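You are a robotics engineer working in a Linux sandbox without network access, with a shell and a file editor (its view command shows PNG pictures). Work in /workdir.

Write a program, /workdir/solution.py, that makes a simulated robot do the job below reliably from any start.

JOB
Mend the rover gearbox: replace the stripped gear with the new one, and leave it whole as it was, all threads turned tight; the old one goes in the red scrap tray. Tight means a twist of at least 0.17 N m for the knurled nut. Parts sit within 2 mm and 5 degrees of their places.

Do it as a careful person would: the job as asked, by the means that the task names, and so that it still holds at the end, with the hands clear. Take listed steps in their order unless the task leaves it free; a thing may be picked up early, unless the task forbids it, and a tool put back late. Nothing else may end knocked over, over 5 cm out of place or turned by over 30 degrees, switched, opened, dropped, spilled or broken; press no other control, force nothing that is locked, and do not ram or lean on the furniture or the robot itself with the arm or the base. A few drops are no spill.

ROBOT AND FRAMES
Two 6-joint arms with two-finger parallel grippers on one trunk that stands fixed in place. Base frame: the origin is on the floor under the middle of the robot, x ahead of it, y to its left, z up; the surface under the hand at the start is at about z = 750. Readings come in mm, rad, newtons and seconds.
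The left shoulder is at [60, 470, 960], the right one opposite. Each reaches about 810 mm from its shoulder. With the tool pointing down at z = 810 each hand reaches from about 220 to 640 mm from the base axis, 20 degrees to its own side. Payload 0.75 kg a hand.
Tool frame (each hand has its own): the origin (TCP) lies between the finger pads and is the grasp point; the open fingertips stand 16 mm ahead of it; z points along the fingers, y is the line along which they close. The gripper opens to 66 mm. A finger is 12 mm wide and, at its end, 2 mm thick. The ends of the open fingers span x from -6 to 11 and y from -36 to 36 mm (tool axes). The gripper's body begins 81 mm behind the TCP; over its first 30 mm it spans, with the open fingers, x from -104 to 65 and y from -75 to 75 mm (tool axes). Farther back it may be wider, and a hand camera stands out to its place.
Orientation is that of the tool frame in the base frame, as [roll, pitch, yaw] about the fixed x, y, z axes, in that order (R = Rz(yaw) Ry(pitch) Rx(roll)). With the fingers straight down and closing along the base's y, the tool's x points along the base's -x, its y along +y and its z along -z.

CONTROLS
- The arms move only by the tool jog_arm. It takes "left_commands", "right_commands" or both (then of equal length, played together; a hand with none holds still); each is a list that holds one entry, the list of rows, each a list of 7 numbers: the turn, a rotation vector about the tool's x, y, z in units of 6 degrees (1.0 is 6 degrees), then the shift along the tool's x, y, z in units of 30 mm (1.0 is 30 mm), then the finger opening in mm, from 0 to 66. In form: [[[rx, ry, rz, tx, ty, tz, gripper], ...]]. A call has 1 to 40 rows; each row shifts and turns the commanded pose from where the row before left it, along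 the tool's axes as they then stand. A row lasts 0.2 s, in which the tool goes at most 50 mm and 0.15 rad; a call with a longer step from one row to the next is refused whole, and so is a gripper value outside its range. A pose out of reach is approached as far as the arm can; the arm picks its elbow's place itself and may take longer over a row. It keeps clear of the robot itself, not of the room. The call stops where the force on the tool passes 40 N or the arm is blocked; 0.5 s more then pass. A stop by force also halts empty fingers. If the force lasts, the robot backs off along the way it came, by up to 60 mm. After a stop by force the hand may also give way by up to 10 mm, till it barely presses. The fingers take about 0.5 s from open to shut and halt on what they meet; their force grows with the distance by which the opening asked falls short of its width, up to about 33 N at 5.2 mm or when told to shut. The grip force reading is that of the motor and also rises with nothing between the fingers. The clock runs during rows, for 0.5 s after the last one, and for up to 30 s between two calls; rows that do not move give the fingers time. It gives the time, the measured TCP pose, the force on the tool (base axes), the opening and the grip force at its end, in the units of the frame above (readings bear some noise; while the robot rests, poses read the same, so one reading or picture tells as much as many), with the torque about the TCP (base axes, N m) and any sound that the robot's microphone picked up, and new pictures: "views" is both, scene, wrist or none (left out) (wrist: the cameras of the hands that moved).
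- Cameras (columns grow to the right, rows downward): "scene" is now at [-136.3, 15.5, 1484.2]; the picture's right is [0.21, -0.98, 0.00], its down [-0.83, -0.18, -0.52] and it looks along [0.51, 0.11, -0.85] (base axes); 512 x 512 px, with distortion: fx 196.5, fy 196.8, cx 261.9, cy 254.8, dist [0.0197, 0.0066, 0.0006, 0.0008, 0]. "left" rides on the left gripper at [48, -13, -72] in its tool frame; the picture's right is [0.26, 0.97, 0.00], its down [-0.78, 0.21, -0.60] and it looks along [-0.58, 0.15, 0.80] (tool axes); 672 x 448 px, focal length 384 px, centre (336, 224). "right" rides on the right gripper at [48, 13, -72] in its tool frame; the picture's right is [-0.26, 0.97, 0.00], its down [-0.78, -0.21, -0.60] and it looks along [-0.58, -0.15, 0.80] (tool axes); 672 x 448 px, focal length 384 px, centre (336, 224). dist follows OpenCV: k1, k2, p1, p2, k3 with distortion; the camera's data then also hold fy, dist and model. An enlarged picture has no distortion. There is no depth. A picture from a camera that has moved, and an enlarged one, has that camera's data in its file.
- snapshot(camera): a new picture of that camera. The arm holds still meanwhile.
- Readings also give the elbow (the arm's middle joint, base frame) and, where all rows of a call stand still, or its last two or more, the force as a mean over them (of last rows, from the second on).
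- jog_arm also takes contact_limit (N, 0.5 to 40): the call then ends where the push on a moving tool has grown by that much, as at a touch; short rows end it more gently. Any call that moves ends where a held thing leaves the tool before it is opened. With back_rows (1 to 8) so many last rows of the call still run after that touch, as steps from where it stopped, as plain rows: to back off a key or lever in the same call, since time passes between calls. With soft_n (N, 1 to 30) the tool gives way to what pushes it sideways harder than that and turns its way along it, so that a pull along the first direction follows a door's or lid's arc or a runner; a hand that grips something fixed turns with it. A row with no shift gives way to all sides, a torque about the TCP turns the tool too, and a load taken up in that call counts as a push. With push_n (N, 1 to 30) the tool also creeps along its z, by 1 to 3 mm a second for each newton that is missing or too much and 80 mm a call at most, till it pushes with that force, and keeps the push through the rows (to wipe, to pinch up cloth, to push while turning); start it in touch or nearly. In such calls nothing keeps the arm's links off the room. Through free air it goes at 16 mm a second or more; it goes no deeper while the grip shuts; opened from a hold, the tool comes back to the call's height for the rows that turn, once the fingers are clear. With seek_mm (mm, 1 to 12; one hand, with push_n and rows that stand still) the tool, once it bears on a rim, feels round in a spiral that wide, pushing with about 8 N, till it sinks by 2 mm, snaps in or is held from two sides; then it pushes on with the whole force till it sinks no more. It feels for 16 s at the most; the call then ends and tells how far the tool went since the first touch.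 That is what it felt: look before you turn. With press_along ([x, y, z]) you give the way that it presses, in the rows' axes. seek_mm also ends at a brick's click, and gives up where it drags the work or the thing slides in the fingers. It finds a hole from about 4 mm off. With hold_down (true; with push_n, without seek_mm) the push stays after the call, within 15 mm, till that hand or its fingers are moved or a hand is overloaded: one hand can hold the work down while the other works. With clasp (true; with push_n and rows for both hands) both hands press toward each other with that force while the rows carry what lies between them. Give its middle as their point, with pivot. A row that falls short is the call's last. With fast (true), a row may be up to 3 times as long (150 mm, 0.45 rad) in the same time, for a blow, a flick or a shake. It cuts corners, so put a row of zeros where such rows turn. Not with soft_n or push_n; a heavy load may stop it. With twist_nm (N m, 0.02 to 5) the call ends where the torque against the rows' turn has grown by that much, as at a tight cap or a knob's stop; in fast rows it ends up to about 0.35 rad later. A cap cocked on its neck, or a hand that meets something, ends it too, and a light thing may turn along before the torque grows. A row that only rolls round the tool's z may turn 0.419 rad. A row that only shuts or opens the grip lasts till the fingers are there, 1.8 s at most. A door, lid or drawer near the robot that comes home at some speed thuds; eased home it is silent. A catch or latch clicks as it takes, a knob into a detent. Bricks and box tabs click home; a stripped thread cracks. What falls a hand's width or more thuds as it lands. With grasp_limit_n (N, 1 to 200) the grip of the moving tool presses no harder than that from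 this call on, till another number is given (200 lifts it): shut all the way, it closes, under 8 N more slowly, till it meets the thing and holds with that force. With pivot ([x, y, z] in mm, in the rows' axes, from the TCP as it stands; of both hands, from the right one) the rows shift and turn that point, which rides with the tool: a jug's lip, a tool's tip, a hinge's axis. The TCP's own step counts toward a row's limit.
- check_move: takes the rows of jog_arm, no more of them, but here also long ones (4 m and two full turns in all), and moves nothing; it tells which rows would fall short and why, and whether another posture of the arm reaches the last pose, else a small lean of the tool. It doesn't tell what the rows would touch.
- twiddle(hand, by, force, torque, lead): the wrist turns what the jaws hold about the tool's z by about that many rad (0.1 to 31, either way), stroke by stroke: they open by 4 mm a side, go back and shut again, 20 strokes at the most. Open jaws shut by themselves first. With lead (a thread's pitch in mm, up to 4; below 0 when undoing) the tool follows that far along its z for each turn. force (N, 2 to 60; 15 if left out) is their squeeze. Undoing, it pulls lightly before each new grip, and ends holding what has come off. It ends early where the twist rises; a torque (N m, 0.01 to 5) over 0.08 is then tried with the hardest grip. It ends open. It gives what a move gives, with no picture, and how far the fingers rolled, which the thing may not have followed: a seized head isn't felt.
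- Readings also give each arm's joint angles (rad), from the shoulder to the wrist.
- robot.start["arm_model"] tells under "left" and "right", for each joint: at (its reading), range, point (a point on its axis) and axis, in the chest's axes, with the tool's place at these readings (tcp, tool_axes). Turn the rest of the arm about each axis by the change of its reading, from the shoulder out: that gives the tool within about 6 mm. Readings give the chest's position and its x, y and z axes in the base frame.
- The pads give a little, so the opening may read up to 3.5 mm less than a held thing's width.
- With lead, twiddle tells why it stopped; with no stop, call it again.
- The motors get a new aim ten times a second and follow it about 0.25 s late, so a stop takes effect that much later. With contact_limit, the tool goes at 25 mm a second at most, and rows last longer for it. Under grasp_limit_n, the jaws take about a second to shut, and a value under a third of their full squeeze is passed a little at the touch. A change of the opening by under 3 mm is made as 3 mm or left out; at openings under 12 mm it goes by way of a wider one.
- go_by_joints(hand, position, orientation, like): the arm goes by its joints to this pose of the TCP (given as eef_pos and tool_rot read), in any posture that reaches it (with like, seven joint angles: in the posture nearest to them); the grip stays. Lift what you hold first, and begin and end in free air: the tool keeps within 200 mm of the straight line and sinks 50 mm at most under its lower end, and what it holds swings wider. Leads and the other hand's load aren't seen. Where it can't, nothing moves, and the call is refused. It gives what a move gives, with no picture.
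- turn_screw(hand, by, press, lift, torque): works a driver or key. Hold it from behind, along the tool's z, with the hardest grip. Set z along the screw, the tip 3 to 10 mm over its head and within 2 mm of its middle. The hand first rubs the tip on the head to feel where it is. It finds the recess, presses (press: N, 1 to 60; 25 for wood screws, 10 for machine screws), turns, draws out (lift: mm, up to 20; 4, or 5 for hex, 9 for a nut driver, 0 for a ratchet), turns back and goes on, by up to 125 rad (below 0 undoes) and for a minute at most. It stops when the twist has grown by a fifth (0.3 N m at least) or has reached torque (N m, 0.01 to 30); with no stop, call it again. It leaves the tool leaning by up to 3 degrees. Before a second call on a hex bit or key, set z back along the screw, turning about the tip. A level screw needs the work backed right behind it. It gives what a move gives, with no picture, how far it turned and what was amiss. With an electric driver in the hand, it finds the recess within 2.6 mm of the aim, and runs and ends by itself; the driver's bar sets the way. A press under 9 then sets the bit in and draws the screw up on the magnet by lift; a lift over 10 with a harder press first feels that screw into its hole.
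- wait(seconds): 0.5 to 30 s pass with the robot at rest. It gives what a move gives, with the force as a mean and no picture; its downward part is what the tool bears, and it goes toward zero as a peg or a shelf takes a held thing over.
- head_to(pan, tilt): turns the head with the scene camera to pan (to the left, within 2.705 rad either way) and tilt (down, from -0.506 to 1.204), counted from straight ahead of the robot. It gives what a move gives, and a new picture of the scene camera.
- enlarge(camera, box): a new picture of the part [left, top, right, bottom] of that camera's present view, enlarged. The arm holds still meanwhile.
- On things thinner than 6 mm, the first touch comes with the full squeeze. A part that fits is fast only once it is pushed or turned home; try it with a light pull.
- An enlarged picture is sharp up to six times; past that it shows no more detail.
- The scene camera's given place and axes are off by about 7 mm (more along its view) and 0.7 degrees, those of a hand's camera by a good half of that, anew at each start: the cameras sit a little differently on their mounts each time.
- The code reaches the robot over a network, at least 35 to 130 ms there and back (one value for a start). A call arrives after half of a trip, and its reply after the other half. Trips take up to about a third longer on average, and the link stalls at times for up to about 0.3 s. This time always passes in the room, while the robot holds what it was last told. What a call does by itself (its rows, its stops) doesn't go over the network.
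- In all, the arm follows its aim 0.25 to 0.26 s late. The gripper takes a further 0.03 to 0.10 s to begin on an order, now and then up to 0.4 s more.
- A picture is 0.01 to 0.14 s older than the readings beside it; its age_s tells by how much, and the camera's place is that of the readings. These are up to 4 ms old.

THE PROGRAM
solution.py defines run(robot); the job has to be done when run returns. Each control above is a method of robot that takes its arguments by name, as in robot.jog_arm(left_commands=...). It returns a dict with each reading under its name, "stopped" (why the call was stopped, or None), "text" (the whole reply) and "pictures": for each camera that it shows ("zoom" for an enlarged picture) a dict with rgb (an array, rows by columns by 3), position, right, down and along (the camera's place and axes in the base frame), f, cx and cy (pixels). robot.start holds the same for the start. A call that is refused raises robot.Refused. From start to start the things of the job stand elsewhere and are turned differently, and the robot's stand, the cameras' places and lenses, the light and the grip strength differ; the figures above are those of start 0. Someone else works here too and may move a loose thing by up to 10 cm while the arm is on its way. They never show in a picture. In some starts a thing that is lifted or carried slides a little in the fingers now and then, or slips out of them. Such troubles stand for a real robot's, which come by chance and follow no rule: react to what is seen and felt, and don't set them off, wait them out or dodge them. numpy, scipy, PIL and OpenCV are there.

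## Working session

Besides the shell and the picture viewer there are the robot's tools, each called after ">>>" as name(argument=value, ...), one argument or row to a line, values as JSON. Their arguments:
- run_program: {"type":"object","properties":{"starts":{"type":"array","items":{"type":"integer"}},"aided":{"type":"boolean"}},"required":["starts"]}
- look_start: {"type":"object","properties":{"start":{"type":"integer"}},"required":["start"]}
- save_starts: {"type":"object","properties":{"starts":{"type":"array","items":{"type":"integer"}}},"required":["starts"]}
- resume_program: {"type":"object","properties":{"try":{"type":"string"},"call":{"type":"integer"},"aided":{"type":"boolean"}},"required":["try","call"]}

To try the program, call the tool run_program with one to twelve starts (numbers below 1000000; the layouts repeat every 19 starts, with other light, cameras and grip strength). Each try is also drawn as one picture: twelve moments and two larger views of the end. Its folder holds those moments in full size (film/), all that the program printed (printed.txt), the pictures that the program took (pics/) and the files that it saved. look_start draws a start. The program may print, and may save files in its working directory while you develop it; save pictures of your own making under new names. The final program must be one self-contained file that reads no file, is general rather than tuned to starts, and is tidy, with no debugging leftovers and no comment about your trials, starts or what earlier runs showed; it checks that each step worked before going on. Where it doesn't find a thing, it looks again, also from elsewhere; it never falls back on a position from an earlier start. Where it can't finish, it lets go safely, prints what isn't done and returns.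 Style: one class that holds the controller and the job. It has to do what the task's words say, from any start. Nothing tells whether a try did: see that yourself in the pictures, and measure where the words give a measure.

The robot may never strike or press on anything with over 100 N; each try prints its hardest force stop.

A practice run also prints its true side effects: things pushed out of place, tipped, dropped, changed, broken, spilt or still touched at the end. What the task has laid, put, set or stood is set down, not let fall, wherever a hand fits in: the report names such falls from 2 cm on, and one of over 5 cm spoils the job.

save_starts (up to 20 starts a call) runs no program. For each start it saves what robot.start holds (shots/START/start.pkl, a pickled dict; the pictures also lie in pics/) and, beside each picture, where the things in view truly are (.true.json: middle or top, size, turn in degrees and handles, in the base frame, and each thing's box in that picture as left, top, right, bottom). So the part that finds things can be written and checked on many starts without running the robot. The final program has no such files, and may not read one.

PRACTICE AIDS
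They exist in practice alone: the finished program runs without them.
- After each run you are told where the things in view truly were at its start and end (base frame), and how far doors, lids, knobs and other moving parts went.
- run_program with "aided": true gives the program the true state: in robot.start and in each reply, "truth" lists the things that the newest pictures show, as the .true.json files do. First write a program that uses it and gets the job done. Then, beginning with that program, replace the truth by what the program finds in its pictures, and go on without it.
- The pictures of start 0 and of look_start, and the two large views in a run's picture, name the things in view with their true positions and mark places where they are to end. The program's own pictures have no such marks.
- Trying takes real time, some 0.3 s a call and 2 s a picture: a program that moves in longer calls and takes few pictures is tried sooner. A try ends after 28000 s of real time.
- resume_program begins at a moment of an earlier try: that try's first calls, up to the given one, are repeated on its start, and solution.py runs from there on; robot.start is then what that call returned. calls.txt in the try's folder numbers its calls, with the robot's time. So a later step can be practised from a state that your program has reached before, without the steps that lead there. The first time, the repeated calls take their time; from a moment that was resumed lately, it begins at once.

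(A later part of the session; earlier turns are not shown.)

```bash
cd /workdir && cat src/a_geom.py src/b_shapes.py
```

```text
"""Mend the rover gearbox: swap the stripped gear for the new one and close the box again.

Lengths are in mm. Places are given in the gearbox's own frame: the origin lies on the table under
the middle of the cover, y runs along the cover from the output gear to the motor, and z is up.
"""
from types import SimpleNamespace

import cv2
import numpy as np
from scipy.linalg import block_diag
from scipy.spatial import ConvexHull
from scipy.spatial.transform import Rotation

# ---------------------------------------------------------------------------------- rigid motions

UP = np.array([0.0, 0.0, 1.0])


def frame(rotation=np.eye(3), place=(0, 0, 0)):
    pose = np.eye(4)
    pose[:3, :3], pose[:3, 3] = rotation, place
    return pose


def rotation_by(vector):
    return cv2.Rodrigues(np.array(vector, float))[0]


def rotation_vector(pose):
    return Rotation.from_matrix(pose[:3, :3]).as_rotvec()


def motion(twist):
    """The pose for a rotation vector followed by a shift, six numbers in all."""
    return frame(rotation_by(twist[:3]), twist[3:])


def twist_of(pose):
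    return np.r_[rotation_vector(pose), pose[:3, 3]]


def inverse(pose):
    return frame(pose[:3, :3].T, -pose[:3, :3].T @ pose[:3, 3])


def apply(pose, points):
    return np.asarray(points, float) @ pose[:3, :3].T + pose[:3, 3]


def shifted(pose, shift):
    return frame(pose[:3, :3], pose[:3, 3] + shift)


def upright(x, y, z=0.0, yaw=0.0):
    return frame(rotation_by(UP * yaw), (x, y, z))


def pointing_down(place, yaw, lean=(0, 0, 0)):
    """A tool pose with the fingers down; at yaw 0 they close along y and the camera looks along x."""
    return frame(rotation_by(lean) @ rotation_by(UP * yaw) @ np.diag([-1.0, 1.0, -1.0]), place)


def yaw_of(pose):
    return np.arctan2(-pose[0, 1], pose[1, 1])


def tilt_of(pose):
    return np.arccos(min(1.0, abs(pose[2, 2])))


def wrapped(angle, period=2 * np.pi):
    return (angle + period / 2) % period - period / 2


def spatial(pose):
    """The matrix that takes a small twist from a frame's own axes to those of its parent."""
    turn, matrix = pose[:3, :3], np.zeros((6, 6))
    matrix[:3, :3] = matrix[3:, 3:] = turn
    matrix[3:, :3] = np.cross(pose[:3, 3], turn.T).T
    return matrix


def spread(turn, shift):
    """A covariance of a pose from the deviations of its turns and shifts (one or three of each)."""
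    return np.diag(np.r_[np.ones(3) * turn, np.ones(3) * shift] ** 2)


def from_axes(axes, place):
    """The pose with these x, y and z axes, which may be rounded."""
    return frame(Rotation.from_matrix(np.array(axes, float).T).as_matrix(), place)


# ------------------------------------------------------------------------------------- kinematics

JOINTS = [0, 1, 3, 4, 5, 6]
WRIST_TO_TCP = 199.6
REACH = 605.0
STRAIGHT_ELBOW = 0.45
ROW_UNITS = np.repeat([np.radians(6), 30.0], 3)


def chain_of(model, chest):
    axes = np.array(model["axis"])[JOINTS]
    points = apply(chest, np.array(model["point"])[JOINTS])
    return SimpleNamespace(
        axes=axes / np.linalg.norm(axes, axis=1, keepdims=True) @ chest[:3, :3].T, points=points,
        at=np.array(model["at"])[JOINTS], limits=np.array(model["range"])[JOINTS], shoulder=points[1],
        tool=chest @ from_axes(model["tool_axes"], model["tcp"]))


def forward(chain, joints):
    """The tool's pose in the base frame, and each joint's twist about the base's origin."""
    pose, twists = np.eye(4), np.zeros((6, 6))
    for k, (axis, point) in enumerate(zip(chain.axes, chain.points)):
        twists[:3, k], twists[3:, k] = pose[:3, :3] @ axis, pose[:3, :3] @ point + pose[:3, 3]
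        turn = rotation_by(axis * (joints[k] - chain.at[k]))
        pose = pose @ frame(turn, point - turn @ point)
    twists[3:] = np.cross(twists[3:].T, twists[:3].T).T
    return pose @ chain.tool, twists


def backward(chain, goal):
    """The elbow-up joint angles for a tool pose in the base frame, or None if it is out of reach."""
    ray = goal[:3, 3] - WRIST_TO_TCP * goal[:3, 2] - chain.shoulder
    if np.linalg.norm(ray) > REACH:
        return None
    azimuth = np.arctan2(ray[1], ray[0])
    joints = np.array([azimuth * chain.axes[0, 2], 0.3, 1.3, 0.0, 1.5, 0.0])
    joints[5] = wrapped(yaw_of(goal) - azimuth) * np.sign(chain.axes[5] @ -chain.tool[:3, 2])
    for _ in range(60):
        pose, twists = forward(chain, joints)
        step = np.linalg.solve(twists, twist_of(goal @ inverse(pose)))
        joints = joints + step / max(1.0, np.abs(step).max() / 0.15)
        if np.abs(step).max() < 1e-5:
            inside = (joints > chain.limits[:, 0] + 0.02) & (joints < chain.limits[:, 1] - 0.02)
            return joints if inside.all() else None
    return None


def likeness(postures, others):
    """How alike the arm's unmodelled joint errors are between postures, as their covariance."""
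    apart = (np.atleast_2d(postures)[:, None] - others[None]) / [0.5, 0.4, 0.6, 0.5, 0.6, 3.0]
    return 0.004 ** 2 * np.exp(-0.5 * (apart ** 2).sum(2))


# ----------------------------------------------------------------------------------------- shapes
# An edge point is a row of nine numbers: its place, its tangent, and the change of colour expected
# from the left of the tangent (the inside of an outline that runs anticlockwise) to its right.
# A solid is convex, and is given by the rows (normal, offset) of its faces.

ANY, DARK, LIGHT = (0, 0, 0), (0.58, 0.58, 0.58), (-0.58, -0.58, -0.58)
GREEN, RED = (0.5, -0.8, 0.3), (-0.5, 0.6, 0.6)


def line(start, end, count, cue=ANY):
    start, way = np.array(start, float), np.subtract(end, start)
    along = (np.arange(count)[:, None] + 0.5) / count
    return np.c_[start + way * along, np.tile(np.r_[way / np.linalg.norm(way), cue], (count, 1))]


def circle(y, z, radius, count, cue=ANY, x=0.0):
    angle = (np.arange(count) + 0.5) * 2 * np.pi / count
    cos, sin = np.cos(angle), np.sin(angle)
    return np.c_[x + radius * cos, y + radius * sin, z + 0 * cos, -sin, cos, np.tile(np.r_[0, cue], (count, 1))]


def rectangle(half_x, half_y, z, pitch, cue=ANY, corner=0.0):
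    x, y = half_x - corner, half_y - corner
    sides = [((half_x, -y), (half_x, y)), ((x, half_y), (-x, half_y)),
             ((-half_x, y), (-half_x, -y)), ((-x, -half_y), (x, -half_y))]
    return np.vstack([line((*a, z), (*b, z), int(np.hypot(*np.subtract(a, b)) / pitch), cue) for a, b in sides])


def hull(points):
    return np.unique(ConvexHull(points).equations.round(6), axis=0)


def corners(low, high):
    return np.array([(x, y, z) for x in (low[0], high[0]) for y in (low[1], high[1]) for z in (low[2], high[2])], float)


def block(half_x, half_y, bottom, top):
    return hull(corners((-half_x, -half_y, bottom), (half_x, half_y, top)))


def post(y, radius, bottom, top):
    return hull(np.vstack([circle(y, z, radius, 16)[:, :3] for z in (bottom, top)]))


def moved_edges(pose, edges):
    return np.c_[apply(pose, edges[:, :3]), edges[:, 3:6] @ pose[:3, :3].T, edges[:, 6:]]


def moved_solids(pose, solids, grown=0.0):
    return [solid @ inverse(pose) - (0, 0, 0, grown) for solid in solids]


def hidden(points, eye, solids):
    """Which of the points a solid hides from the eye."""
    result = np.zeros(len(points), bool)
    for solid in solids:
        outside = points @ solid[:, :3].T + solid[:, 3] + 0.4
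        rate = (eye - points) @ solid[:, :3].T + 1e-9
        crossing = -outside / rate
        enters = np.where(rate < 0, crossing, 0).max(1)
        result |= np.where(rate > 0, crossing, 1).min(1) > np.maximum(enters, 0)
    return result


def distance_to(points, solids):
    """A lower bound on each point's distance from the solids."""
    return np.min([(points @ solid[:, :3].T + solid[:, 3]).max(1) for solid in solids], axis=0)


def shape(edges, solids, **more):
    return SimpleNamespace(edges=np.vstack(edges), solids=solids, **more)


def joined(placed):
    """One shape from pairs of a pose and a shape."""
    return shape([moved_edges(pose, part.edges) for pose, part in placed],
                 [solid for pose, part in placed for solid in moved_solids(pose, part.solids)])


STUD_Y, AXLE_Y, IDLER_Y = 72.0, -20.0, 15.0
GEAR_Z, COVER_Z, NUT_Z = 77.0, 89.2, 99.2

HOUSING = shape(
    [rectangle(40.05, 100.15, 1.0, 6, DARK, 10), rectangle(28.1, 84.1, 65.2, 6, ANY, 8), rectangle(28.1, 84.1, 59, 6, ANY, 8)],
    [block(40, 100, 0, 5), block(28, 84, 59, 65.2)])
COVER = shape(
    [rectangle(26, 84, 10, 4.5, GREEN), rectangle(26, 84, 0.2, 4.5, GREEN), circle(IDLER_Y, 10, 3.3, 12, DARK)],
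    [block(26, 84, 0, 10)], height=10.0, width=52.0)
NUT = shape([circle(0, 14, 11.58, 30, LIGHT), circle(0, 14, 3.05, 12, DARK)], [post(0, 12.5, 0, 13.5)], height=14.0, width=25.0)
OLD_GEAR = shape([circle(0, 35, 8, 24), circle(0, 35, 2.95, 12, DARK)], [post(0, 8, 0, 35), post(0, 23, 0, 10)], height=35.0, width=16.0)


def finger_edges(gap):
    """The outline of both fingers as the hand's camera sees it, in the tool frame."""
    edges = []
    for side in (-1, 1):
        far, tip, pad, back, near = (np.array([x, side * (gap / 2 + y), z]) for x, y, z in (
            (-18.13, 4.7, -30), (-1.33, 0, 15.7), (8.34, 0, 16), (8.34, 2.06, 16), (14.67, 15.4, -15)))
        for start, end, count in ((far, tip, 22), (tip, pad, 12), (back, near, 22)):
            edges.append(line(*(start, end)[::-side], count, DARK)[1:-1])
    return np.vstack(edges)


def finger_corners(gap):
    """The corners of each finger and of its carrier, in the tool frame."""
    finger = np.vstack([corners((-1.4, 0, 16), (8.4, 2.1, 16)), corners((-29, 0, -60), (24, 35, -60))])
    carrier = corners((-29, 0, -81), (27, 38, -43))
    return [(piece + (0, gap / 2, 0)) * (1, side, 1) for side in (-1, 1) for piece in (finger, carrier)]


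def camera_mount(side):
    axes = [(0.256 * side, 0.9667, 0), (-0.7756, 0.2055 * side, -0.5968), (-0.577, 0.1527 * side, 0.8023)]
    return from_axes(axes, (48.4, -12.7 * side, -72.8))
```

```bash
cd /workdir && cat src/c_vision.py
```

```text
# ----------------------------------------------------------------------------------------- vision


def view_of(picture, screens=()):
    """A picture made ready for measuring; screens are solids, in the camera's frame, that block the view."""
    rgb = picture["rgb"].astype(np.float32)
    white = np.percentile(rgb[::4, ::4].reshape(-1, 3), 90, axis=0)
    return SimpleNamespace(
        rgb=picture["rgb"], colour=cv2.GaussianBlur(rgb / white, (0, 0), 0.7), screens=list(screens),
        tone=cv2.GaussianBlur(np.sqrt(rgb + 6) * 16, (0, 0), 0.7), f=picture["f"],
        centre=np.array([picture["cx"], picture["cy"]]) - 0.5, size=np.array(rgb.shape[1::-1]),
        camera=from_axes([picture["right"], picture["down"], picture["along"]], picture["position"]))


def project(view, points):
    return points[..., :2] / np.maximum(points[..., 2:], 1) * view.f + view.centre


def sample(image, pixels, border=cv2.BORDER_REPLICATE):
    return cv2.remap(image, pixels.astype(np.float32), None, cv2.INTER_LINEAR, borderMode=border)


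def in_sight(view, pose, points, solids=()):
    """Which points of a shape with this pose in the camera's frame can be seen."""
    seen = apply(pose, points)
    pixels = project(view, seen)
    inside = (seen[:, 2] > 20) & (pixels > 4).all(1) & (pixels < view.size - 5).all(1)
    return inside & ~hidden(points, inverse(pose)[:3, 3], solids) & ~hidden(seen, np.zeros(3), view.screens)


def edge_pixels(view, pose, edges):
    """Where the edge points show, and the outward normals there."""
    pixels = project(view, apply(pose, edges[:, :3]))
    way = project(view, apply(pose, edges[:, :3] + 0.1 * edges[:, 3:6])) - pixels
    return pixels, way[:, ::-1] * (-1, 1) / (np.linalg.norm(way, axis=1, keepdims=True) + 1e-12)


def edge_candidates(view, pixels, normals, cues, reach):
    """The offsets and strengths of the four best steps in colour along each normal."""
    steps = np.arange(-reach - 1, reach + 1.01, 0.5)
    across = pixels[:, None] + steps[:, None] * normals[:, None]
    profile = sum(sample(view.tone, across + k * normals[:, None, ::-1] * (1, -1)) for k in (-1.5, 0, 1.5)) / 3
    slope = (profile[:, 4:] - profile[:, :-4]) / 2
    slope = np.where(cues.any(1)[:, None], np.einsum("ntc,nc->nt", slope, cues), np.linalg.norm(slope, axis=2))
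    before, at, after = slope[:, :-2], slope[:, 1:-1], slope[:, 2:]
    strength = np.where((at > before) & (at >= after) & (at > 2), at, 0)
    offset = steps[3:-3] + 0.25 * (before - after) / np.minimum(before - 2 * at + after, -1e-6)
    best = np.argsort(-strength, 1)[:, :4]
    strength = np.take_along_axis(strength, best, 1)
    return np.take_along_axis(offset, best, 1) * (strength > 0), strength


def fit_edges(view, part, start, expected, doubt, reaches=(8, 5, 3, 2)):
    """Refine a shape's pose in the camera's frame; doubt is the covariance of the expected pose."""
    pose, stiffness = start, np.linalg.inv(doubt)
    for reach in reaches:
        edges = part.edges[in_sight(view, pose, part.edges[:, :3], part.solids)]
        if len(edges) < 8:
            return SimpleNamespace(pose=expected, support=0.0, share=0.0, merit=-np.inf, information=0 * doubt)
        points, rows = edges[:, :3], np.arange(len(edges))
        pixels, normals = edge_pixels(view, pose, edges)
        offsets, strengths = edge_candidates(view, pixels, normals, edges[:, 6:], reach)
        for width in reach * np.array([0.6, 0.45, 0.3, 0.3]):
            seen = apply(pose, points)
            misses = offsets - ((project(view, seen) - pixels) * normals).sum(1)[:, None]
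            weights = np.minimum(strengths / 10, 1) / (1 + (misses / width) ** 2) ** 2
            best = weights.argmax(1)
            misses, weights = misses[rows, best], weights[rows, best]
            pull = np.c_[normals, -(normals * seen[:, :2]).sum(1) / seen[:, 2]] * view.f / seen[:, 2:] @ pose[:3, :3]
            slopes = np.c_[np.cross(points, pull), pull]
            information = slopes.T @ (slopes * weights[:, None])
            strayed = twist_of(inverse(expected) @ pose)
            pose = pose @ motion(np.linalg.solve(information + stiffness, slopes.T @ (weights * misses) - stiffness @ strayed))
    return SimpleNamespace(pose=pose, support=weights.sum(), share=weights.mean(), information=information,
                           merit=weights.sum() - strayed @ stiffness @ strayed / 2)


def scatter(doubt, count):
    return np.random.default_rng(count).multivariate_normal(np.zeros(6), doubt, count, method="eigh")


def best_fit(view, part, expected, doubt, starts=None, reaches=(8, 5, 3, 2)):
    """The best of several fits, begun at the given poses or else at poses round the expected one."""
    if starts is None:
        starts = [expected] + [expected @ motion(twist) for twist in scatter(doubt, 7)]
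    return max((fit_edges(view, part, start, expected, doubt, reaches) for start in starts), key=lambda fit: fit.merit)


def search_region(view, image, probes, votes, expected, doubt, keep=5):
    """Poses at which the probes with a positive vote lie on the image's bright parts, and the others off them."""
    twists, lower = scatter(doubt, 3000) * 1.2, np.linalg.inv(doubt)
    for blur, narrowing in ((6, 0.35), (4, 0.2), (2, 0.1), (1, 0.05), (1, 0)):
        turned = probes @ Rotation.from_rotvec(twists[:, :3]).as_matrix().transpose(0, 2, 1) + twists[:, None, 3:]
        values = sample(cv2.GaussianBlur(image, (0, 0), blur), project(view, apply(expected, turned)), cv2.BORDER_CONSTANT)
        scores = values @ votes / np.abs(votes).sum() - 0.001 * ((twists @ lower) * twists).sum(1)
        best = twists[np.argsort(-scores)[:40]]
        twists = np.vstack([best, np.repeat(best, 40, 0) + scatter(doubt, 1600) * narrowing])
    return [expected @ motion(twist) for twist in best[::40 // keep]]


def greenness(view):
    red, green, blue = view.colour.transpose(2, 0, 1)
    return np.clip(((green - np.maximum(red, blue)) / (green + 0.1) - 0.12) * 15, -1, 1)


def find_fingers(view, gap, mount, doubt):
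    """Fit the fingers' outline, whose place in the picture tells how the camera sits on the hand."""
    edges, expected = finger_edges(gap), inverse(mount)
    pixels, normals = edge_pixels(view, expected, edges)
    rim = np.c_[normals * 1.2, 0 * normals[:, 0]] @ mount[:3, :3].T
    dark = np.clip((0.42 - view.colour.max(2)) * 12, -1, 1)
    probes, votes = np.vstack([edges[:, :3] - rim, edges[:, :3] + rim]), np.repeat([1.0, -1.0], len(edges))
    starts = search_region(view, dark, probes, votes, expected, doubt)
    return best_fit(view, shape([edges], []), expected, doubt, starts)


def search_cover(view, place, others, expected, doubt):
    """Likely poses of a frame in which the cover lies at this place, among other solids."""
    top = np.array([(x, y, 10) for x in np.linspace(-23, 23, 5) for y in np.linspace(-81, 81, 19)], float)
    around = np.vstack([rectangle(26 + margin, 84 + margin, 10, 9)[:, :3] for margin in (4, 14)])
    eye, solids = inverse(expected)[:3, 3], moved_solids(place, COVER.solids)
    probes = apply(place, np.vstack([top, around]))
    beyond = probes + (probes - eye) * 0.5
    green = hidden(beyond, eye, solids) & ~hidden(probes, eye, others)
    return search_region(view, greenness(view) * ~screened(view), probes, np.where(green, 1.0, -1.0), expected, doubt)


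def screened(view):
    """The pixels that the view's screens cover."""
    columns, rows = np.meshgrid(np.arange(4, view.size[0], 8), np.arange(4, view.size[1], 8))
    rays = np.c_[(np.c_[columns.ravel(), rows.ravel()] - view.centre) / view.f, np.ones(rows.size)] * 500
    covered = hidden(rays, np.zeros(3), view.screens).reshape(rows.shape).astype(np.uint8)
    return cv2.resize(covered, tuple(view.size), interpolation=cv2.INTER_NEAREST) > 0


def plan_view(view, camera, image, height, middle, half, step):
    """The image as it would look from above if all in it lay at this height, and each cell's place."""
    ticks = np.arange(-half, half + step / 2, step)
    places = np.dstack([*np.meshgrid(middle[0] + ticks, middle[1] + ticks, indexing="ij"), np.full((len(ticks),) * 2, height)])
    return sample(image, project(view, apply(inverse(camera), places)), cv2.BORDER_CONSTANT), places


def patches(view, camera, image, height, middle, half, size):
    """Poses of the image's bright patches that have about this size (short side, long side), best first."""
    plan, places = plan_view(view, camera, image, height, middle, half, 2.0)
    solid = cv2.morphologyEx((plan > 0).astype(np.uint8), cv2.MORPH_OPEN, np.ones((4, 4)))
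    found = []
    for outline in cv2.findContours(solid, cv2.RETR_EXTERNAL, cv2.CHAIN_APPROX_SIMPLE)[0]:
        (x, y), sides, angle = cv2.minAreaRect(places[outline[:, 0, 1], outline[:, 0, 0], :2].astype(np.float32))
        misfit = np.abs(np.log((np.sort(sides) + 1) / size)).sum()
        if misfit < 0.8:
            found.append((misfit, upright(x, y, 0, np.radians(angle) + (sides[0] > sides[1]) * np.pi / 2)))
    return [pose for _, pose in sorted(found, key=lambda entry: entry[0])]
```

```bash
cd /workdir && cat src/d_control.py
```

```text
# ---------------------------------------------------------------------------------------- the job

OPEN = 66.0
TABLE_Z = 750.0
WORK_AREA = np.array([[200.0, -330.0, TABLE_Z], [200.0, 380.0, TABLE_Z], [620.0, 0.0, TABLE_Z]])


class GearboxRepair:
    """Controls both arms and does the job. A step that cannot be done raises RuntimeError."""

    def __init__(self, robot):
        self.robot, self.now = robot, dict(robot.start)
        chest = from_axes(self.now["chest axes"], self.now["chest position"])
        self.arms = []
        for name, side in (("left", 1), ("right", -1)):
            arm = SimpleNamespace(
                name=name, side=side, chain=chain_of(self.now["arm_model"][name], chest), grip=OPEN, held=None,
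                base=np.eye(4), offsets=np.zeros(6), mount=camera_mount(side), mount_doubt=spread(0.007, 4.5),
                sights=[], postures=np.zeros((0, 6)), ripple=np.zeros((0, 6)), parked=False)
            self.take_up_command(arm)
            self.arms.append(arm)
        self.base, self.head = np.eye(4), None
        self.parts = {
            name: SimpleNamespace(name=name, shape=form, seat=seat, pose=seat, state="seated") for name, form, seat in (
                ("left nut", NUT, upright(0, STUD_Y, NUT_Z)), ("right nut", NUT, upright(0, -STUD_Y, NUT_Z)),
                ("cover", COVER, upright(0, 0, COVER_Z)), ("old gear", OLD_GEAR, upright(0, AXLE_Y, GEAR_Z)))}

    # ------------------------------------------------------------------------- readings and motion

    def call(self, control, **arguments):
        reply = getattr(self.robot, control)(**arguments)
        self.now.update({key: value for key, value in reply.items() if key != "pictures"})
        return reply

    def joints(self, arm):
        return np.array(self.now[arm.name + "_joint angles"])[JOINTS]

    def gap(self, arm):
        return self.now[arm.name + "_finger_gap"]

    def true_joints(self, arm, joints):
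        return joints + arm.offsets + likeness(joints, arm.postures)[0] @ arm.ripple

    def tool(self, arm):
        """Where the tool truly is, as far as the hand's camera has told."""
        return arm.base @ forward(arm.chain, self.true_joints(arm, self.joints(arm)))[0]

    def joints_for(self, arm, pose):
        """The joint readings at which the tool truly has this pose, or None if it cannot get there."""
        true = backward(arm.chain, inverse(arm.base) @ pose)
        if true is None:
            return None
        joints = 2 * true - self.true_joints(arm, true)
        joints += true - self.true_joints(arm, joints)
        inside = (joints > arm.chain.limits[:, 0] + 0.03) & (joints < arm.chain.limits[:, 1] - 0.03)
        return joints if inside.all() and joints[2] > STRAIGHT_ELBOW else None

    def take_up_command(self, arm):
        """Go on from the measured pose, after the robot has ended a move by itself."""
        arm.goal, arm.lag, arm.skew = self.joints(arm), np.zeros(3), np.zeros(3)
        arm.command = forward(arm.chain, arm.goal)[0]

    def rows_to(self, arm, joints, step):
        """Rows that take the tool along a straight line to the pose of these joint readings."""
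        end = forward(arm.chain, joints)[0][:3, 3] + arm.lag
        start, spin = arm.command[:3, 3].copy(), joints - arm.goal
        turn = np.abs(spin[5] - spin[0]) + np.abs(spin[3]) + np.abs(spin[1] + spin[2] + spin[4])
        count = max(1, int(np.ceil(max(np.linalg.norm(end - start) / step, turn / 0.12))))
        rows = []
        for share in np.arange(1, count + 1) / count:
            facing = rotation_by(arm.skew) @ forward(arm.chain, arm.goal + share * spin)[0][:3, :3]
            pose = frame(facing, start + share * (end - start))
            rows.append([*(twist_of(inverse(arm.command) @ pose) / ROW_UNITS).tolist(), arm.grip])
            arm.command = pose
        arm.goal = joints
        return rows

    def jog(self, arm, rows, **options):
        """Play rows; the reply tells why they were stopped, if they were."""
        for first in range(0, len(rows), 40):
            reply = self.call("jog_arm", **{arm.name + "_commands": [rows[first:first + 40]]}, **options)
            if reply["stopped"] or any("out of reach" in key for key in reply):
                self.take_up_command(arm)
                break
        arm.parked = False
        return reply

    def still(self, arm, count):
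        return [[0.0] * 6 + [arm.grip]] * count

    def move(self, arm, *poses, step=35.0, **options):
        targets = [self.joints_for(arm, pose) for pose in poses]
        if any(joints is None for joints in targets):
            raise RuntimeError(f"the {arm.name} hand cannot reach {poses[-1][:3, 3].round()}")
        return self.jog(arm, [row for joints in targets for row in self.rows_to(arm, joints, step)], **options)

    def settle(self, arm, pose, within=0.5, height=1.5, step=35.0):
        """Move to a pose, then make up for friction and sag until the readings show it reached."""
        self.move(arm, pose, step=step)
        for _ in range(14):
            tool = self.tool(arm)
            miss, skew = pose[:3, 3] - tool[:3, 3], rotation_vector(pose @ inverse(tool))
            askew = np.linalg.norm(skew) > 0.018
            if np.hypot(*miss[:2]) < within and abs(miss[2]) < height and not askew:
                return True
            miss[2] *= abs(miss[2]) > height / 2
            arm.lag = np.clip(arm.lag + miss @ arm.base[:3, :3], -25, 25)
            arm.skew = np.clip(arm.skew + askew * skew @ arm.base[:3, :3], -0.08, 0.08)
            self.move(arm, pose)
        return False

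    def roll_rows(self, arm, roll):
        """Rows that turn the wrist alone until it stands at this angle about the tool's z."""
        sense = np.sign(arm.chain.axes[5] @ arm.chain.tool[:3, 2])
        turn = roll - sense * arm.goal[5]
        count = int(abs(turn) / 0.41) + 1
        arm.goal, arm.command = np.r_[arm.goal[:5], sense * roll], arm.command @ upright(0, 0, 0, turn)
        return [[0.0, 0.0, float(turn / count / ROW_UNITS[2]), 0.0, 0.0, 0.0, arm.grip]] * count

    def grip_rows(self, arm, opening, count):
        arm.grip = float(opening)
        return self.still(arm, count)

    def set_grip(self, arm, opening, **options):
        self.jog(arm, self.grip_rows(arm, opening, 2), **options)
        return self.gap(arm)

    def toward(self, arm, place):
        """The bearing of a place from the arm's shoulder."""
        ray = np.asarray(place)[:2] - apply(arm.base, arm.chain.shoulder)[:2]
        return np.arctan2(ray[1], ray[0])

    def reaching(self, arm, place, yaw, most=0.7):
        """The tool pose at this place and yaw that leans no more than the arm needs, or None."""
        bearing = self.toward(arm, place)
        for lean in np.arange(0, most, 0.01):
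            pose = pointing_down(place, yaw, lean * np.array([np.sin(bearing), -np.cos(bearing), 0]))
            if self.joints_for(arm, pose) is not None:
                return pose
        return None

    # ------------------------------------------------------------------------- seeing and calibrating

    def gearbox(self):
        """The housing with the parts that sit in it."""
        return joined([(np.eye(4), HOUSING)] + [(part.pose, part.shape) for part in self.parts.values() if part.state == "seated"])

    def calibrate(self, arm):
        """Fit joint offsets, the arm's place and the camera's mount to all sights of the gearbox."""
        count = len(arm.sights)
        arm.postures = np.array([sight.joints for sight in arm.sights])
        arm.ripple = np.vstack([arm.ripple, np.zeros((count - len(arm.ripple), 6))])
        doubt = block_diag(np.eye(6) * 0.04 ** 2, np.eye(3) * 9.0 ** 2, arm.mount_doubt,
                           np.kron(likeness(arm.postures, arm.postures) + np.eye(count) * 0.0008 ** 2, np.eye(6)))
        noise = block_diag(*[sight.noise for sight in arm.sights])
        for _ in range(3):
            slopes, misses = np.zeros((6 * count, len(doubt))), []
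            state = np.r_[arm.offsets, arm.base[:3, 3] - self.base[:3, 3], twist_of(inverse(arm.seen_mount) @ arm.mount),
                          (likeness(arm.postures, arm.postures) @ arm.ripple).ravel()]
            for k, sight in enumerate(arm.sights):
                camera, rows = self.camera_slopes(arm, sight.joints)
                slopes[6 * k:6 * k + 6, :15], slopes[6 * k:6 * k + 6, 15 + 6 * k:21 + 6 * k] = rows, rows[:, :6]
                misses.append(twist_of(sight.camera @ inverse(camera)))
            arm.gain = slopes.T @ np.linalg.inv(slopes @ doubt @ slopes.T + noise)
            pull = arm.gain @ (np.ravel(misses) + slopes @ state)
            state, arm.ripple = doubt @ pull, pull[15:].reshape(count, 6)
            arm.offsets, arm.base, arm.mount = state[:6], shifted(self.base, state[6:9]), arm.seen_mount @ motion(state[9:15])
        arm.gain = arm.gain @ slopes

    def camera_slopes(self, arm, joints):
        """The camera's pose at these readings, and its twist for each of the calibrated numbers."""
        pose, twists = forward(arm.chain, self.true_joints(arm, joints))
        camera = arm.base @ pose @ arm.mount
        return camera, np.c_[spatial(arm.base) @ twists, np.eye(6)[:, 3:], spatial(camera)]

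    def camera_doubt(self, arm):
        """Where the camera is expected to be, and the covariance of that."""
        joints = self.joints(arm)
        camera, rows = self.camera_slopes(arm, joints)
        shared = block_diag(np.eye(6) * 0.04 ** 2, np.eye(3) * 9.0 ** 2, arm.mount_doubt)
        doubt = rows @ shared @ rows.T + rows[:, :6] @ rows[:, :6].T * (0.004 ** 2 + 0.0015 ** 2)
        if arm.sights:
            link = np.c_[rows @ shared, rows[:, :6] @ np.kron(likeness(joints, arm.postures), np.eye(6))]
            doubt = doubt - link @ arm.gain @ link.T
        return camera, doubt + spread(0.001, 0.3)

    def look(self, arm, anchor=True):
        """Take a picture with a hand; where the gearbox shows in it, the arm's calibration is renewed."""
        picture = self.call("snapshot", camera=arm.name)["pictures"][arm.name]
        fingers = [hull(piece) for piece in finger_corners(self.gap(arm))]
        view = view_of(picture, moved_solids(inverse(arm.mount), fingers, 1.0))
        load = moved_solids(inverse(arm.mount) @ arm.held.in_hand, arm.held.shape.solids, 2.0) if arm.held else []
        view.anchored = anchor and self.anchor(arm, SimpleNamespace(**{**vars(view), "screens": view.screens + load}))
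        view.camera = self.tool(arm) @ arm.mount
        return view

    def anchor(self, arm, view):
        camera, doubt = self.camera_doubt(arm)
        gearbox, starts = self.gearbox(), None
        if len(arm.sights) < 3:
            starts = search_cover(view, self.parts["cover"].pose, gearbox.solids[3:], inverse(camera), doubt)
        fit = best_fit(view, gearbox, inverse(camera), doubt * 2, starts)
        self.note(arm, view, fit, camera, doubt)
        if fit.support < 30 or fit.share < 0.35:
            return False
        noise = np.linalg.inv(fit.information + np.linalg.inv(spread(0.05, 10))) + spread(0.0008, 0.1)
        arm.sights.append(SimpleNamespace(joints=self.joints(arm), camera=inverse(fit.pose), noise=noise))
        self.calibrate(arm)
        return True

    def measure_mount(self, arm, picture):
        turned = spatial(arm.mount)
        fit = find_fingers(view_of(picture), self.gap(arm), arm.mount, turned @ arm.mount_doubt @ turned.T)
        if fit.share < 0.6:
            return False
        arm.seen_mount = arm.mount = inverse(fit.pose)
        arm.mount_doubt = np.linalg.inv(np.linalg.inv(arm.mount_doubt) + turned.T @ fit.information @ turned) + spread(0, 0.15)
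        return True

    def overview(self, points):
        """An enlarged picture from the head that takes in these points of the base frame."""
        pixels = project(self.head, apply(inverse(self.head.camera), points))
        middle, half = (pixels.min(0) + pixels.max(0)) / 2, np.ptp(pixels, axis=0).max() / 2
        box = np.clip(np.r_[middle - half, middle + half], 0, 511)
        view = view_of(self.call("enlarge", camera="scene", box=[int(edge) for edge in box])["pictures"]["zoom"])
        view.camera = self.base @ view.camera
        return view

    def park(self, arm):
        """Take a hand aside, out of the other's way and of the head's view."""
        if not arm.parked:
            self.jog(arm, self.rows_to(arm, backward(arm.chain, pointing_down((280, 420 * arm.side, 1010), 0)), 35))
            arm.parked = True

    def find_gearbox(self):
        whole = self.gearbox()
        for pan in (0.0, 0.3, -0.3):
            self.head = view_of(self.call("head_to", pan=pan, tilt=0.95)["pictures"]["scene"])
            wide = self.overview(WORK_AREA * (1, 1 + 2 * abs(pan), 1))
            for place in patches(wide, wide.camera, greenness(wide), TABLE_Z + NUT_Z, (400, 0), 500, (56, 168)):
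                place, doubt, fits = shifted(place, UP * TABLE_Z), spread((0.015, 0.015, 0.03), (8, 8, 10)), []
                near = self.overview(apply(place, corners((-50, -130, 0), (50, 130, 110))))
                for yaw in (0, np.pi):
                    expected = inverse(near.camera) @ place @ upright(0, 0, 0, yaw)
                    starts = search_cover(near, self.parts["cover"].pose, whole.solids[3:], expected, doubt)
                    fits.append(best_fit(near, whole, expected, doubt, starts))
                fit = max(fits, key=lambda each: each.merit)
                if fit.share > 0.38:
                    self.base = inverse(near.camera @ fit.pose)
                    return
        raise RuntimeError("the gearbox was not found")
```

```bash
cd /workdir && cat dev/hook.py dev/e2.py dev/lib.py dev/vm.py dev/tr.py dev/d1.py
```

```text
# ======== development hooks ========
import pickle, os, time, traceback
np.set_printoptions(suppress=True, linewidth=200)
class Dev(GearboxRepair):
    ncall = 0
    def call(self, control, **a):
        self.ncall += 1
        r = GearboxRepair.call(self, control, **a)
        with open('trace.txt', 'a') as f:
            f.write(f"--- {self.ncall} {control} " + str({k: (len(v[0]) if 'commands' in k else v) for k, v in a.items()}) + '\n' + r['text'] + '\n')
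        if r.get('stopped'): print(self.ncall, control, 'STOPPED', r['stopped'])
        if r.get('pictures'):
            self.lastpic = r
            st = {k: v for k, v in self.__dict__.items() if k not in ('robot', 'head', 'lastpic')}
            pickle.dump(dict(reply=r, state=st), open(f'v{self.ncall:04d}.pkl', 'wb'))
        return r
    def note(self, arm, view, fit, camera, doubt):
        d = twist_of(inverse(fit.pose) @ inverse(camera)); t = self.tool(arm)[:3, 3]
        print(self.ncall, 'sight', arm.name[0], round(fit.support), round(fit.share, 2), np.degrees(d[:3]).round(2), (apply(motion(d), t) - t).round(1), 'maha', round(float(d @ np.linalg.solve(doubt, d)), 1))
    def say(self, arm, tag=''):
        t = self.tool(arm); n = arm.name
        print(self.ncall, tag, n[0], t[:3, 3].round(1), 'tilt', np.degrees(t[:2, 2]).round(1), 'yaw', round(np.degrees(yaw_of(t)), 1), 'gap', self.gap(arm), 'F', self.now[n + '_ft_force'], self.now[n + '_wrist_torque'], 'lag', arm.lag.round(1), 't', self.now['t'])
    def check(self, tag):
        print('CHECK', tag, 'call', self.ncall)
        pickle.dump({k: v for k, v in self.__dict__.items() if k not in ('robot', 'lastpic')}, open(f'ck_{tag}.pkl', 'wb'))
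    def load(self, path):
        self.__dict__.update(pickle.load(open('/workdir/runs/' + path, 'rb')))
    def truth(self, *names):
        T = self.now.get('truth') or []
        for t in (T['things'] if isinstance(T, dict) else T):
            if any(n in t['name'] for n in names): print('    truth', t['name'], t.get('centre'), t.get('yaw'), t.get('tilt'))
def hold_pose(place, yaw, lean, pad=(0, 0, 10)):
    return pointing_down(place, yaw, lean * np.array([np.sin(yaw), -np.cos(yaw), 0])) @ frame(place=-np.array(pad))
def least_lean(j, a, place, yaw, pad=(0, 0, 10), up=12):
    for lean in np.arange(0, .6, .01):
        if j.joints_for(a, hold_pose(np.add(place, (0, 0, up)), yaw, lean, pad)) is not None: return lean
    return 9
def calib(j, a):
    s = a.side
    for p, yaw in (((-80, 40 * s, 200), -.3 * s), ((-10, 90 * s, 200), -1.4 * s)):
        j.move(a, j.reaching(a, p, yaw)); j.look(a)
def carry(j, a, pose, z=175):
    t = j.tool(a); up = j.reaching(a, (*t[:2, 3], z), yaw_of(t)); to = j.reaching(a, (*pose[:2, 3], z), yaw_of(pose))
    j.move(a, up, to, shifted(pose, UP * 25))
def put(j, a, place, yaw):
    part = a.held; tool = upright(*place, yaw - yaw_of(inverse(part.in_hand))) @ inverse(part.in_hand)
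    carry(j, a, tool); j.look(a); j.say(a, 'above')
    j.move(a, shifted(tool, -UP * 7), step=12); j.say(a, 'down'); print('   expected z', tool[2, 3].round(1))
    part.pose = j.tool(a) @ part.in_hand; part.state = 'table'; a.held = None
    j.set_grip(a, min(66, part.shape.width + 20)); j.move(a, shifted(tool, UP * 40)); j.look(a); j.truth(part.name.split()[-1])
def unscrew(j, name, spot, force):
    nut = j.parts[name]; p = apply(nut.seat, (0, 0, 8.5))
    leans = [least_lean(j, a, p, j.toward(a, p)) for a in j.arms]; a = j.arms[int(np.argmin(leans))]; lean = min(leans)
    print(name, a.name, 'lean', np.degrees(leans).round(1))
    for b in j.arms:
        if b is not a: j.park(b)
    if not a.sights: calib(j, a)
    yaw = j.toward(a, p); pose = hold_pose(p + UP * 20 * lean, yaw, lean); a.grip = 40.
    carry(j, a, j.reaching(a, pose[:3, 3] + UP * 15, yaw)); j.look(a)
    j.settle(a, shifted(pose, UP * 3), .8); j.look(a); j.settle(a, pose, .6, 1); j.say(a, 'at')
    a.grip = 35.; j.jog(a, j.roll_rows(a, 2.85)); nut.state = 'loose'
    for k in range(14):
        j.jog(a, j.grip_rows(a, 0 if k == 0 else force, 2) + j.roll_rows(a, -2.85)); j.say(a, f'stroke {k}')
        if k >= 7:
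            j.look(a, False); j.truth('nut')
            j.set_grip(a, 0); z0 = j.tool(a)[2, 3]; c = a.command.copy(); dz = (c[:3, :3].T @ UP * 9 / 30).tolist()
            j.jog(a, [[0, 0, 0, *dz, 0.]] * 2); j.say(a, '  pull')
            if j.tool(a)[2, 3] - z0 > 5 and k > 7: a.command = shifted(c, UP * 18); break
            j.jog(a, [[0, 0, 0, *(-np.array(dz)).tolist(), 0.]] * 2)
        if k == 6:
            j.jog(a, j.grip_rows(a, 35, 1) + j.roll_rows(a, 0)); j.settle(a, shifted(pose, UP * 7), .8, 1); j.say(a, 'raised'); j.jog(a, j.roll_rows(a, 2.85))
        else: j.jog(a, j.grip_rows(a, 35, 1) + j.roll_rows(a, 2.85))
    c = a.command; dz = (c[:3, :3].T @ UP * 9 / 30).tolist(); j.jog(a, [[0, 0, 0, *dz, 0.]]); j.take_up_command(a); j.say(a, 'off')
    j.jog(a, j.roll_rows(a, 0)); nut.in_hand = inverse(hold_pose((0, 0, 8.5), 0, lean)); a.held = nut; nut.state = 'held'
    j.look(a); j.truth('nut')
    put(j, a, spot[a.name], j.toward(a, spot[a.name]))
    j.move(a, j.reaching(a, (*spot[a.name][:2], 120), j.toward(a, spot[a.name]))); j.look(a)
    j.move(a, j.reaching(a, (*spot[a.name][:2], 180), j.toward(a, spot[a.name])))
def run(robot):
    j = Dev(robot); L, R = j.arms; n = int(os.getcwd().split('start')[1]) % 19
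    for a in j.arms: j.measure_mount(a, robot.start['pictures'][a.name]); j.park(a)
    j.find_gearbox()
    for a in j.arms: a.base = j.base.copy()
    try:
        unscrew(j, 'left nut', {'left': (-60, 330, 0)}, 22.5); j.check('nut1')
        unscrew(j, 'right nut', {'left': (10, 330, 0), 'right': (-90, -100 if n == 17 else -60, 0)}, 0 if n == 2 else 22.5); j.check('nut2')
        j.park(R); a = L; cover = j.parts['cover']; p = (0, 0, COVER_Z + 7.5); pad = (3.5, 0, 10)
        lean = least_lean(j, a, p, -np.pi / 2, pad, 30); print('cover lean', lean); pose = hold_pose(p, -np.pi / 2, lean, pad); a.grip = 66.
        carry(j, a, shifted(pose, UP * 5)); j.look(a); j.settle(a, shifted(pose, UP * 2), 1); j.look(a); j.settle(a, pose, .8, 1); j.set_grip(a, 0); j.say(a, 'cover')
        cover.in_hand = inverse(j.tool(a)) @ cover.pose; j.look(a); cover.state = 'held'; a.held = cover
        for z in (15, 30): j.move(a, shifted(pose, UP * z), step=8); j.say(a, 'lift')
        j.look(a); j.truth('cover', 'gear')
        put(j, a, (-85, 220, 0), -np.pi / 2); j.move(a, j.reaching(a, (-85, 240, 130), -np.pi / 2)); j.look(a); j.check('cover')
        for p, yaw in (((-70, 60, 190), -.3), ((0, 90, 170), -1.5), ((0, 20, 160), -1.5), ((-30, -20, 160), -.7), ((-60, 0, 150), 0), ((-10, 72, 150), -.7)):
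            j.move(a, j.reaching(a, p, yaw)); j.look(a)
        j.check('open')
    except Exception: traceback.print_exc()
import sys,glob,pickle,time
sys.path[:0]=['/workdir','/workdir/dev']
for f in sorted(glob.glob('/workdir/src/[a-z]_*.py')): exec(compile(open(f).read(),f,'exec'))
from mont import mont
np.set_printoptions(suppress=True,linewidth=200)
def draw(view,pose,part,scale=1,im=None,col=(0,0,255)):
    if im is None: im=cv2.resize(view.rgb[:,:,::-1].copy(),None,fx=scale,fy=scale,interpolation=cv2.INTER_CUBIC)
    ok=in_sight(view,pose,part.edges[:,:3],part.solids)
    for u in project(view,apply(pose,part.edges[ok,:3])): cv2.circle(im,tuple((((u+.5)*scale-.5)*16).round().astype(int)),12,col,-1,cv2.LINE_AA,4)
    return im
def load(run,n):
    d=pickle.load(open(f'/workdir/runs/{run}/v{n:04d}.pkl','rb'));j=GearboxRepair.__new__(GearboxRepair);j.__dict__.update(d['state']);j.note=lambda *a:None
    name,pic=list(d['reply']['pictures'].items())[-1];j.robot=SimpleNamespace(snapshot=lambda **k:d['reply'],enlarge=lambda **k:d['reply'])
    return j,({a.name:a for a in j.arms}.get(name)),pic
import sys,pickle,cv2
sys.path[:0]=['/workdir']
from mont import mont
ims=[];lab=[]
for a in sys.argv[3:]:
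    if not a.isdigit(): run=a;continue
    r=pickle.load(open(f'/workdir/runs/{run}/v{int(a):04d}.pkl','rb'))['reply'];ims.append(list(r['pictures'].values())[-1]['rgb'][:,:,::-1].copy());lab.append(run[4:]+' '+a)
mont(ims,'/workdir/pics/m.png',int(sys.argv[1]),float(sys.argv[2]),lab)
import sys,re
t=open(sys.argv[1]+'/trace.txt').read().split('--- ')[1:];h=sys.argv[2];a,b=int(sys.argv[3]),int(sys.argv[4])
for c in t:
    n=int(c.split()[0])
    if a<=n<=b:
        d=dict(l.split(': ',1) for l in c.split('\n')[1:] if ': ' in l)
        if h+'_eef_pos' in d:
            q=eval(d[h+'_joint angles']);del q[2]
            extra={k:v for k,v in d.items() if not k.startswith(('left_','right_','chest','head','t')) and 'joints allow' not in k}
            print(n,d['t'],d[h+'_eef_pos'],[round(x*1000) for x in q],d[h+'_ft_force'],d[h+'_wrist_torque'][1:-1].split(',')[2],d[h+'_finger_gap'],extra or '')
        else: print(c.split('\n')[0])
import pickle,glob,sys
sys.path[:0]=['/workdir']
from mont import mont
D={int(f.split('start')[1].split('/')[0]):pickle.load(open(f,'rb')) for f in sorted(glob.glob('/workdir/runs/0[01][90]_start*/log.pkl'))}
def truth(s,name,key='start'):
    T=D[s][key]['truth'];T=T['things'] if isinstance(T,dict) else T
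    return [t for t in T if t['name']==name]
if __name__=='__main__':
    mont([D[s]['wide']['pictures']['zoom']['rgb'][:,:,::-1].copy() for s in D],'pics/m.png',5,.78,[str(s) for s in D])
```

View /workdir/start0/pics/000_scene.png

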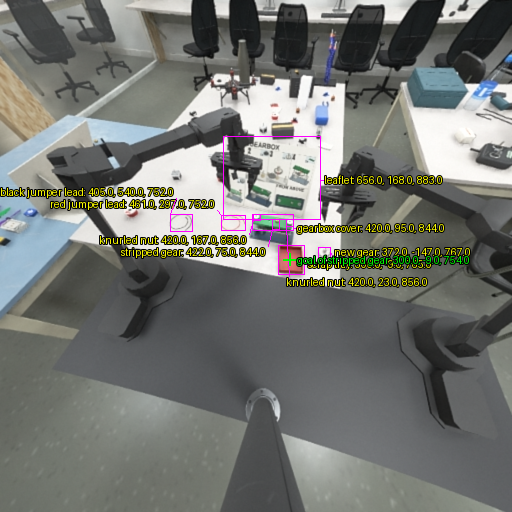

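```bash
cd /workdir && python3 dev/vm.py 3 0.9 012_start3 190 192 194 196 198 200 && cat mont.py && cat tab.py && ls runs/012_start3 && cat runs/012_start3/printed.txt | tail -50
```

```text
import sys,cv2,numpy as np,os
def mont(files,out,cols=2,scale=1.0,labels=None):
    ims=[cv2.imread(f) if isinstance(f,str) else f for f in files]
    ims=[cv2.resize(i,None,fx=scale,fy=scale,interpolation=cv2.INTER_AREA if scale<1 else cv2.INTER_CUBIC) for i in ims]
    H=max(i.shape[0] for i in ims);W=max(i.shape[1] for i in ims)
    rows=(len(ims)+cols-1)//cols
    g=np.zeros((rows*H,cols*W,3),np.uint8)
    for k,i in enumerate(ims):
        i=i.copy()
        lab=labels[k] if labels else ('/'.join(files[k].split('/')[-3:]).replace('/pics','')[:-4] if isinstance(files[k],str) else str(k))
        cv2.putText(i,lab,(3,14),0,.45,(0,0,0),3);cv2.putText(i,lab,(3,14),0,.45,(0,255,255),1)
        g[k//cols*H:k//cols*H+i.shape[0],k%cols*W:k%cols*W+i.shape[1]]=i
    cv2.imwrite(out,g)
if __name__=='__main__':
    mont(sys.argv[3:],'/workdir/pics/m.png',int(sys.argv[1]),float(sys.argv[2]))
import json,pickle,numpy as np,cv2
for s in range(19):
    th={}
    out=[]
    for c in ['scene','left','right']:
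        for t in json.load(open(f'shots/{s}/pics/000_{c}.true.json'))['things']:
            k=(t['name'],tuple(t.get('centre',t.get('top'))))
            th[k]=t
    print('---',s)
    for (n,c),t in th.items():
        if n=='red scrap tray': continue
        print('  ',n,c,t.get('size'),t.get('yaw'),t.get('foot_top_z'))
calls.txt
ck_cover.pkl
ck_nut1.pkl
ck_nut2.pkl
ck_open.pkl
film
film.png
pics
printed.txt
solution.py
trace.txt
v0003.pkl
v0004.pkl
v0005.pkl
v0007.pkl
v0009.pkl
v0011.pkl
v0015.pkl
v0049.pkl
v0055.pkl
v0061.pkl
v0067.pkl
v0072.pkl
v0074.pkl
v0078.pkl
v0080.pkl
v0083.pkl
v0099.pkl
v0138.pkl
v0144.pkl
v0149.pkl
v0151.pkl
v0155.pkl
v0157.pkl
v0160.pkl
v0167.pkl
v0177.pkl
v0180.pkl
v0182.pkl
v0186.pkl
v0188.pkl
v0190.pkl
v0192.pkl
v0194.pkl
v0196.pkl
v0198.pkl
v0200.pkl
128 stroke 6 l [ -0.3 -72.2 123.8] tilt [ 0.4 -0.3] yaw 109.8 gap 24.0 F [-2.5, 4.1, 0.4] [-0.05, -0.07, -0.03] lag [-5.6 -1.  -4.2] t 213.6
135 raised l [ -0.4 -72.3 124. ] tilt [-0.2  0.5] yaw -51.3 gap 34.9 F [-0.7, 1.0, 0.0] [-0.02, 0.01, -0.01] lag [ -4.2   0.6 -12.6] t 220.5
137 stroke 7 l [  0.1 -71.6 124.2] tilt [-0.3  0.4] yaw 110.6 gap 24.1 F [-4.8, 4.6, -0.3] [-0.05, 0.0, -0.03] lag [ -4.2   0.6 -12.6] t 226.8
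    truth knurled nut [420.0, 167.0, 862.0] 94.0 0
    truth knurled nut [420.0, 24.0, 864.0] -32.0 1
140   pull l [ -1.8 -69.9 131.1] tilt [-0.9  1. ] yaw 111.1 gap 23.2 F [-1.2, 2.1, -0.5] [-0.05, 0.02, -0.04] lag [ -4.2   0.6 -12.6] t 228.9
143 stroke 8 l [  0.3 -72.4 124.2] tilt [-0.3  0.2] yaw 110.4 gap 24.1 F [-4.0, 4.9, -0.3] [-0.08, 0.03, -0.05] lag [ -4.2   0.6 -12.6] t 237.6
    truth knurled nut [420.0, 167.0, 862.0] 94.0 0
    truth knurled nut [420.0, 23.0, 864.0] -60.0 0
146   pull l [ -0.5 -70.7 136.4] tilt [-0.6  0.8] yaw 111.2 gap 23.2 F [-2.1, 3.2, -1.3] [-0.04, -0.02, -0.06] lag [ -4.2   0.6 -12.6] t 240.0
147 off l [ -1.1 -70.  144.1] tilt [-0.8  1. ] yaw 111.3 gap 23.2 F [-2.4, 3.0, -0.4] [-0.01, 0.0, -0.05] lag [0. 0. 0.] t 240.8
149 sight l 47 0.55 [-0.03  0.05  0.22] [-0.3 -0.4 -1.6] maha 7.7
    truth knurled nut [420.0, 167.0, 862.0] 94.0 0
    truth knurled nut [419.0, 24.0, 885.0] 138.0 1
151 sight l 0 0.0 [0. 0. 0.] [0. 0. 0.] maha 0.0
151 above l [ 12.3 322.8  47.9] tilt [ 1.  -2.1] yaw -5.8 gap 23.2 F [0.3, -0.5, 1.7] [0.03, 0.02, 0.04] lag [0. 0. 0.] t 246.8
152 down l [ 12.8 321.8  15.1] tilt [ 1.  -2.3] yaw -6.0 gap 23.2 F [0.4, 0.7, 1.5] [0.02, 0.01, 0.05] lag [0. 0. 0.] t 248.2
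   expected z 18.5
155 sight l 0 0.0 [0. 0. 0.] [0. 0. 0.] maha 0.0
    truth knurled nut [420.0, 167.0, 862.0] 94.0 0
    truth knurled nut [439.0, 417.0, 757.0] -174.0 0
157 sight l 0 0.0 [0. 0. 0.] [0. 0. 0.] maha 0.0
CHECK nut2 call 158
cover lean 0.0
160 sight l 56 0.5 [ 0.25  0.12 -0.14] [-0.8 -0.  -1.3] maha 1.7
167 sight l 61 0.54 [0.15 0.09 0.05] [-0.2 -0.1 -0.3] maha 1.1
176 cover l [ -0.2  -3.9 107.7] tilt [ 0.1 -0.1] yaw -90.0 gap 51.0 F [3.6, -3.4, 1.2] [-0.05, -0.01, 0.05] lag [-2.7 -0.3  3.3] t 268.1
177 sight l 55 0.52 [0.09 0.08 0.09] [ 0.1  0.3 -0.3] maha 0.7
178 lift l [ -0.9  -2.9 117.5] tilt [-0.1  0. ] yaw -90.0 gap 51.0 F [4.0, -3.9, -5.1] [0.01, -0.08, 0.22] lag [-2.7 -0.3  3.3] t 269.3
179 lift l [ -1.2  -2.1 131.1] tilt [-0.2  0.3] yaw -89.9 gap 51.0 F [3.2, -3.3, -4.1] [-0.11, -0.09, 0.07] lag [-2.7 -0.3  3.3] t 270.3
180 sight l 0 0.0 [0. 0. 0.] [0. 0. 0.] maha 0.0
    truth double gear [420.0, 110.0, 827.0] -90.0 0
    truth new gear [329.0, 107.0, 767.0] -88.0 0
    truth gearbox cover [419.0, 96.0, 868.0] -90.0 1
    truth stripped gear [422.0, 76.0, 845.0] -90.0 2
182 sight l 18 0.98 [-0.25 -0.3   0.54] [3.2 0.5 0.9] maha 2.8
182 above l [-84.7 208.   53.6] tilt [ 1.2 -1.6] yaw -90.5 gap 51.0 F [0.5, -0.5, -0.4] [-0.01, 0.02, -0.02] lag [-2.7 -0.3  3.3] t 273.5
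183 down l [-84.  206.5  21.6] tilt [ 1.2 -1.7] yaw -90.4 gap 51.0 F [0.7, -0.7, 1.0] [0.06, 0.06, 0.02] lag [-2.7 -0.3  3.3] t 274.8
   expected z 18.5
186 sight l 29 0.98 [-0.2  -0.25  0.53] [3.1 0.7 0.7] maha 2.8
    truth gearbox cover [341.0, 307.0, 755.0] -90.0 0
188 sight l 76 0.7 [-0.27 -0.29  0.58] [2.5 0.8 3.1] maha 4.5
CHECK cover call 188
190 sight l 73 0.58 [ 0.02 -0.02 -0.13] [ 0.3  0.3 -0.7] maha 1.6
192 sight l 96 0.57 [-0.02 -0.07  0.07] [-0.7 -0.3  0.4] maha 2.0
194 sight l 52 0.42 [ 0.15 -0.04 -0.16] [-0.6  0.3 -0.1] maha 3.3
196 sight l 57 0.45 [ 0.21  0.03 -0.2 ] [-0.8  0.  -0.6] maha 2.5
198 sight l 71 0.59 [ 0.1  -0.04 -0.18] [ 0.3 -0.  -0.5] maha 2.2
200 sight l 58 0.68 [0.07 0.   0.04] [-0.   0.6  0.3] maha 1.2
CHECK open call 200
```

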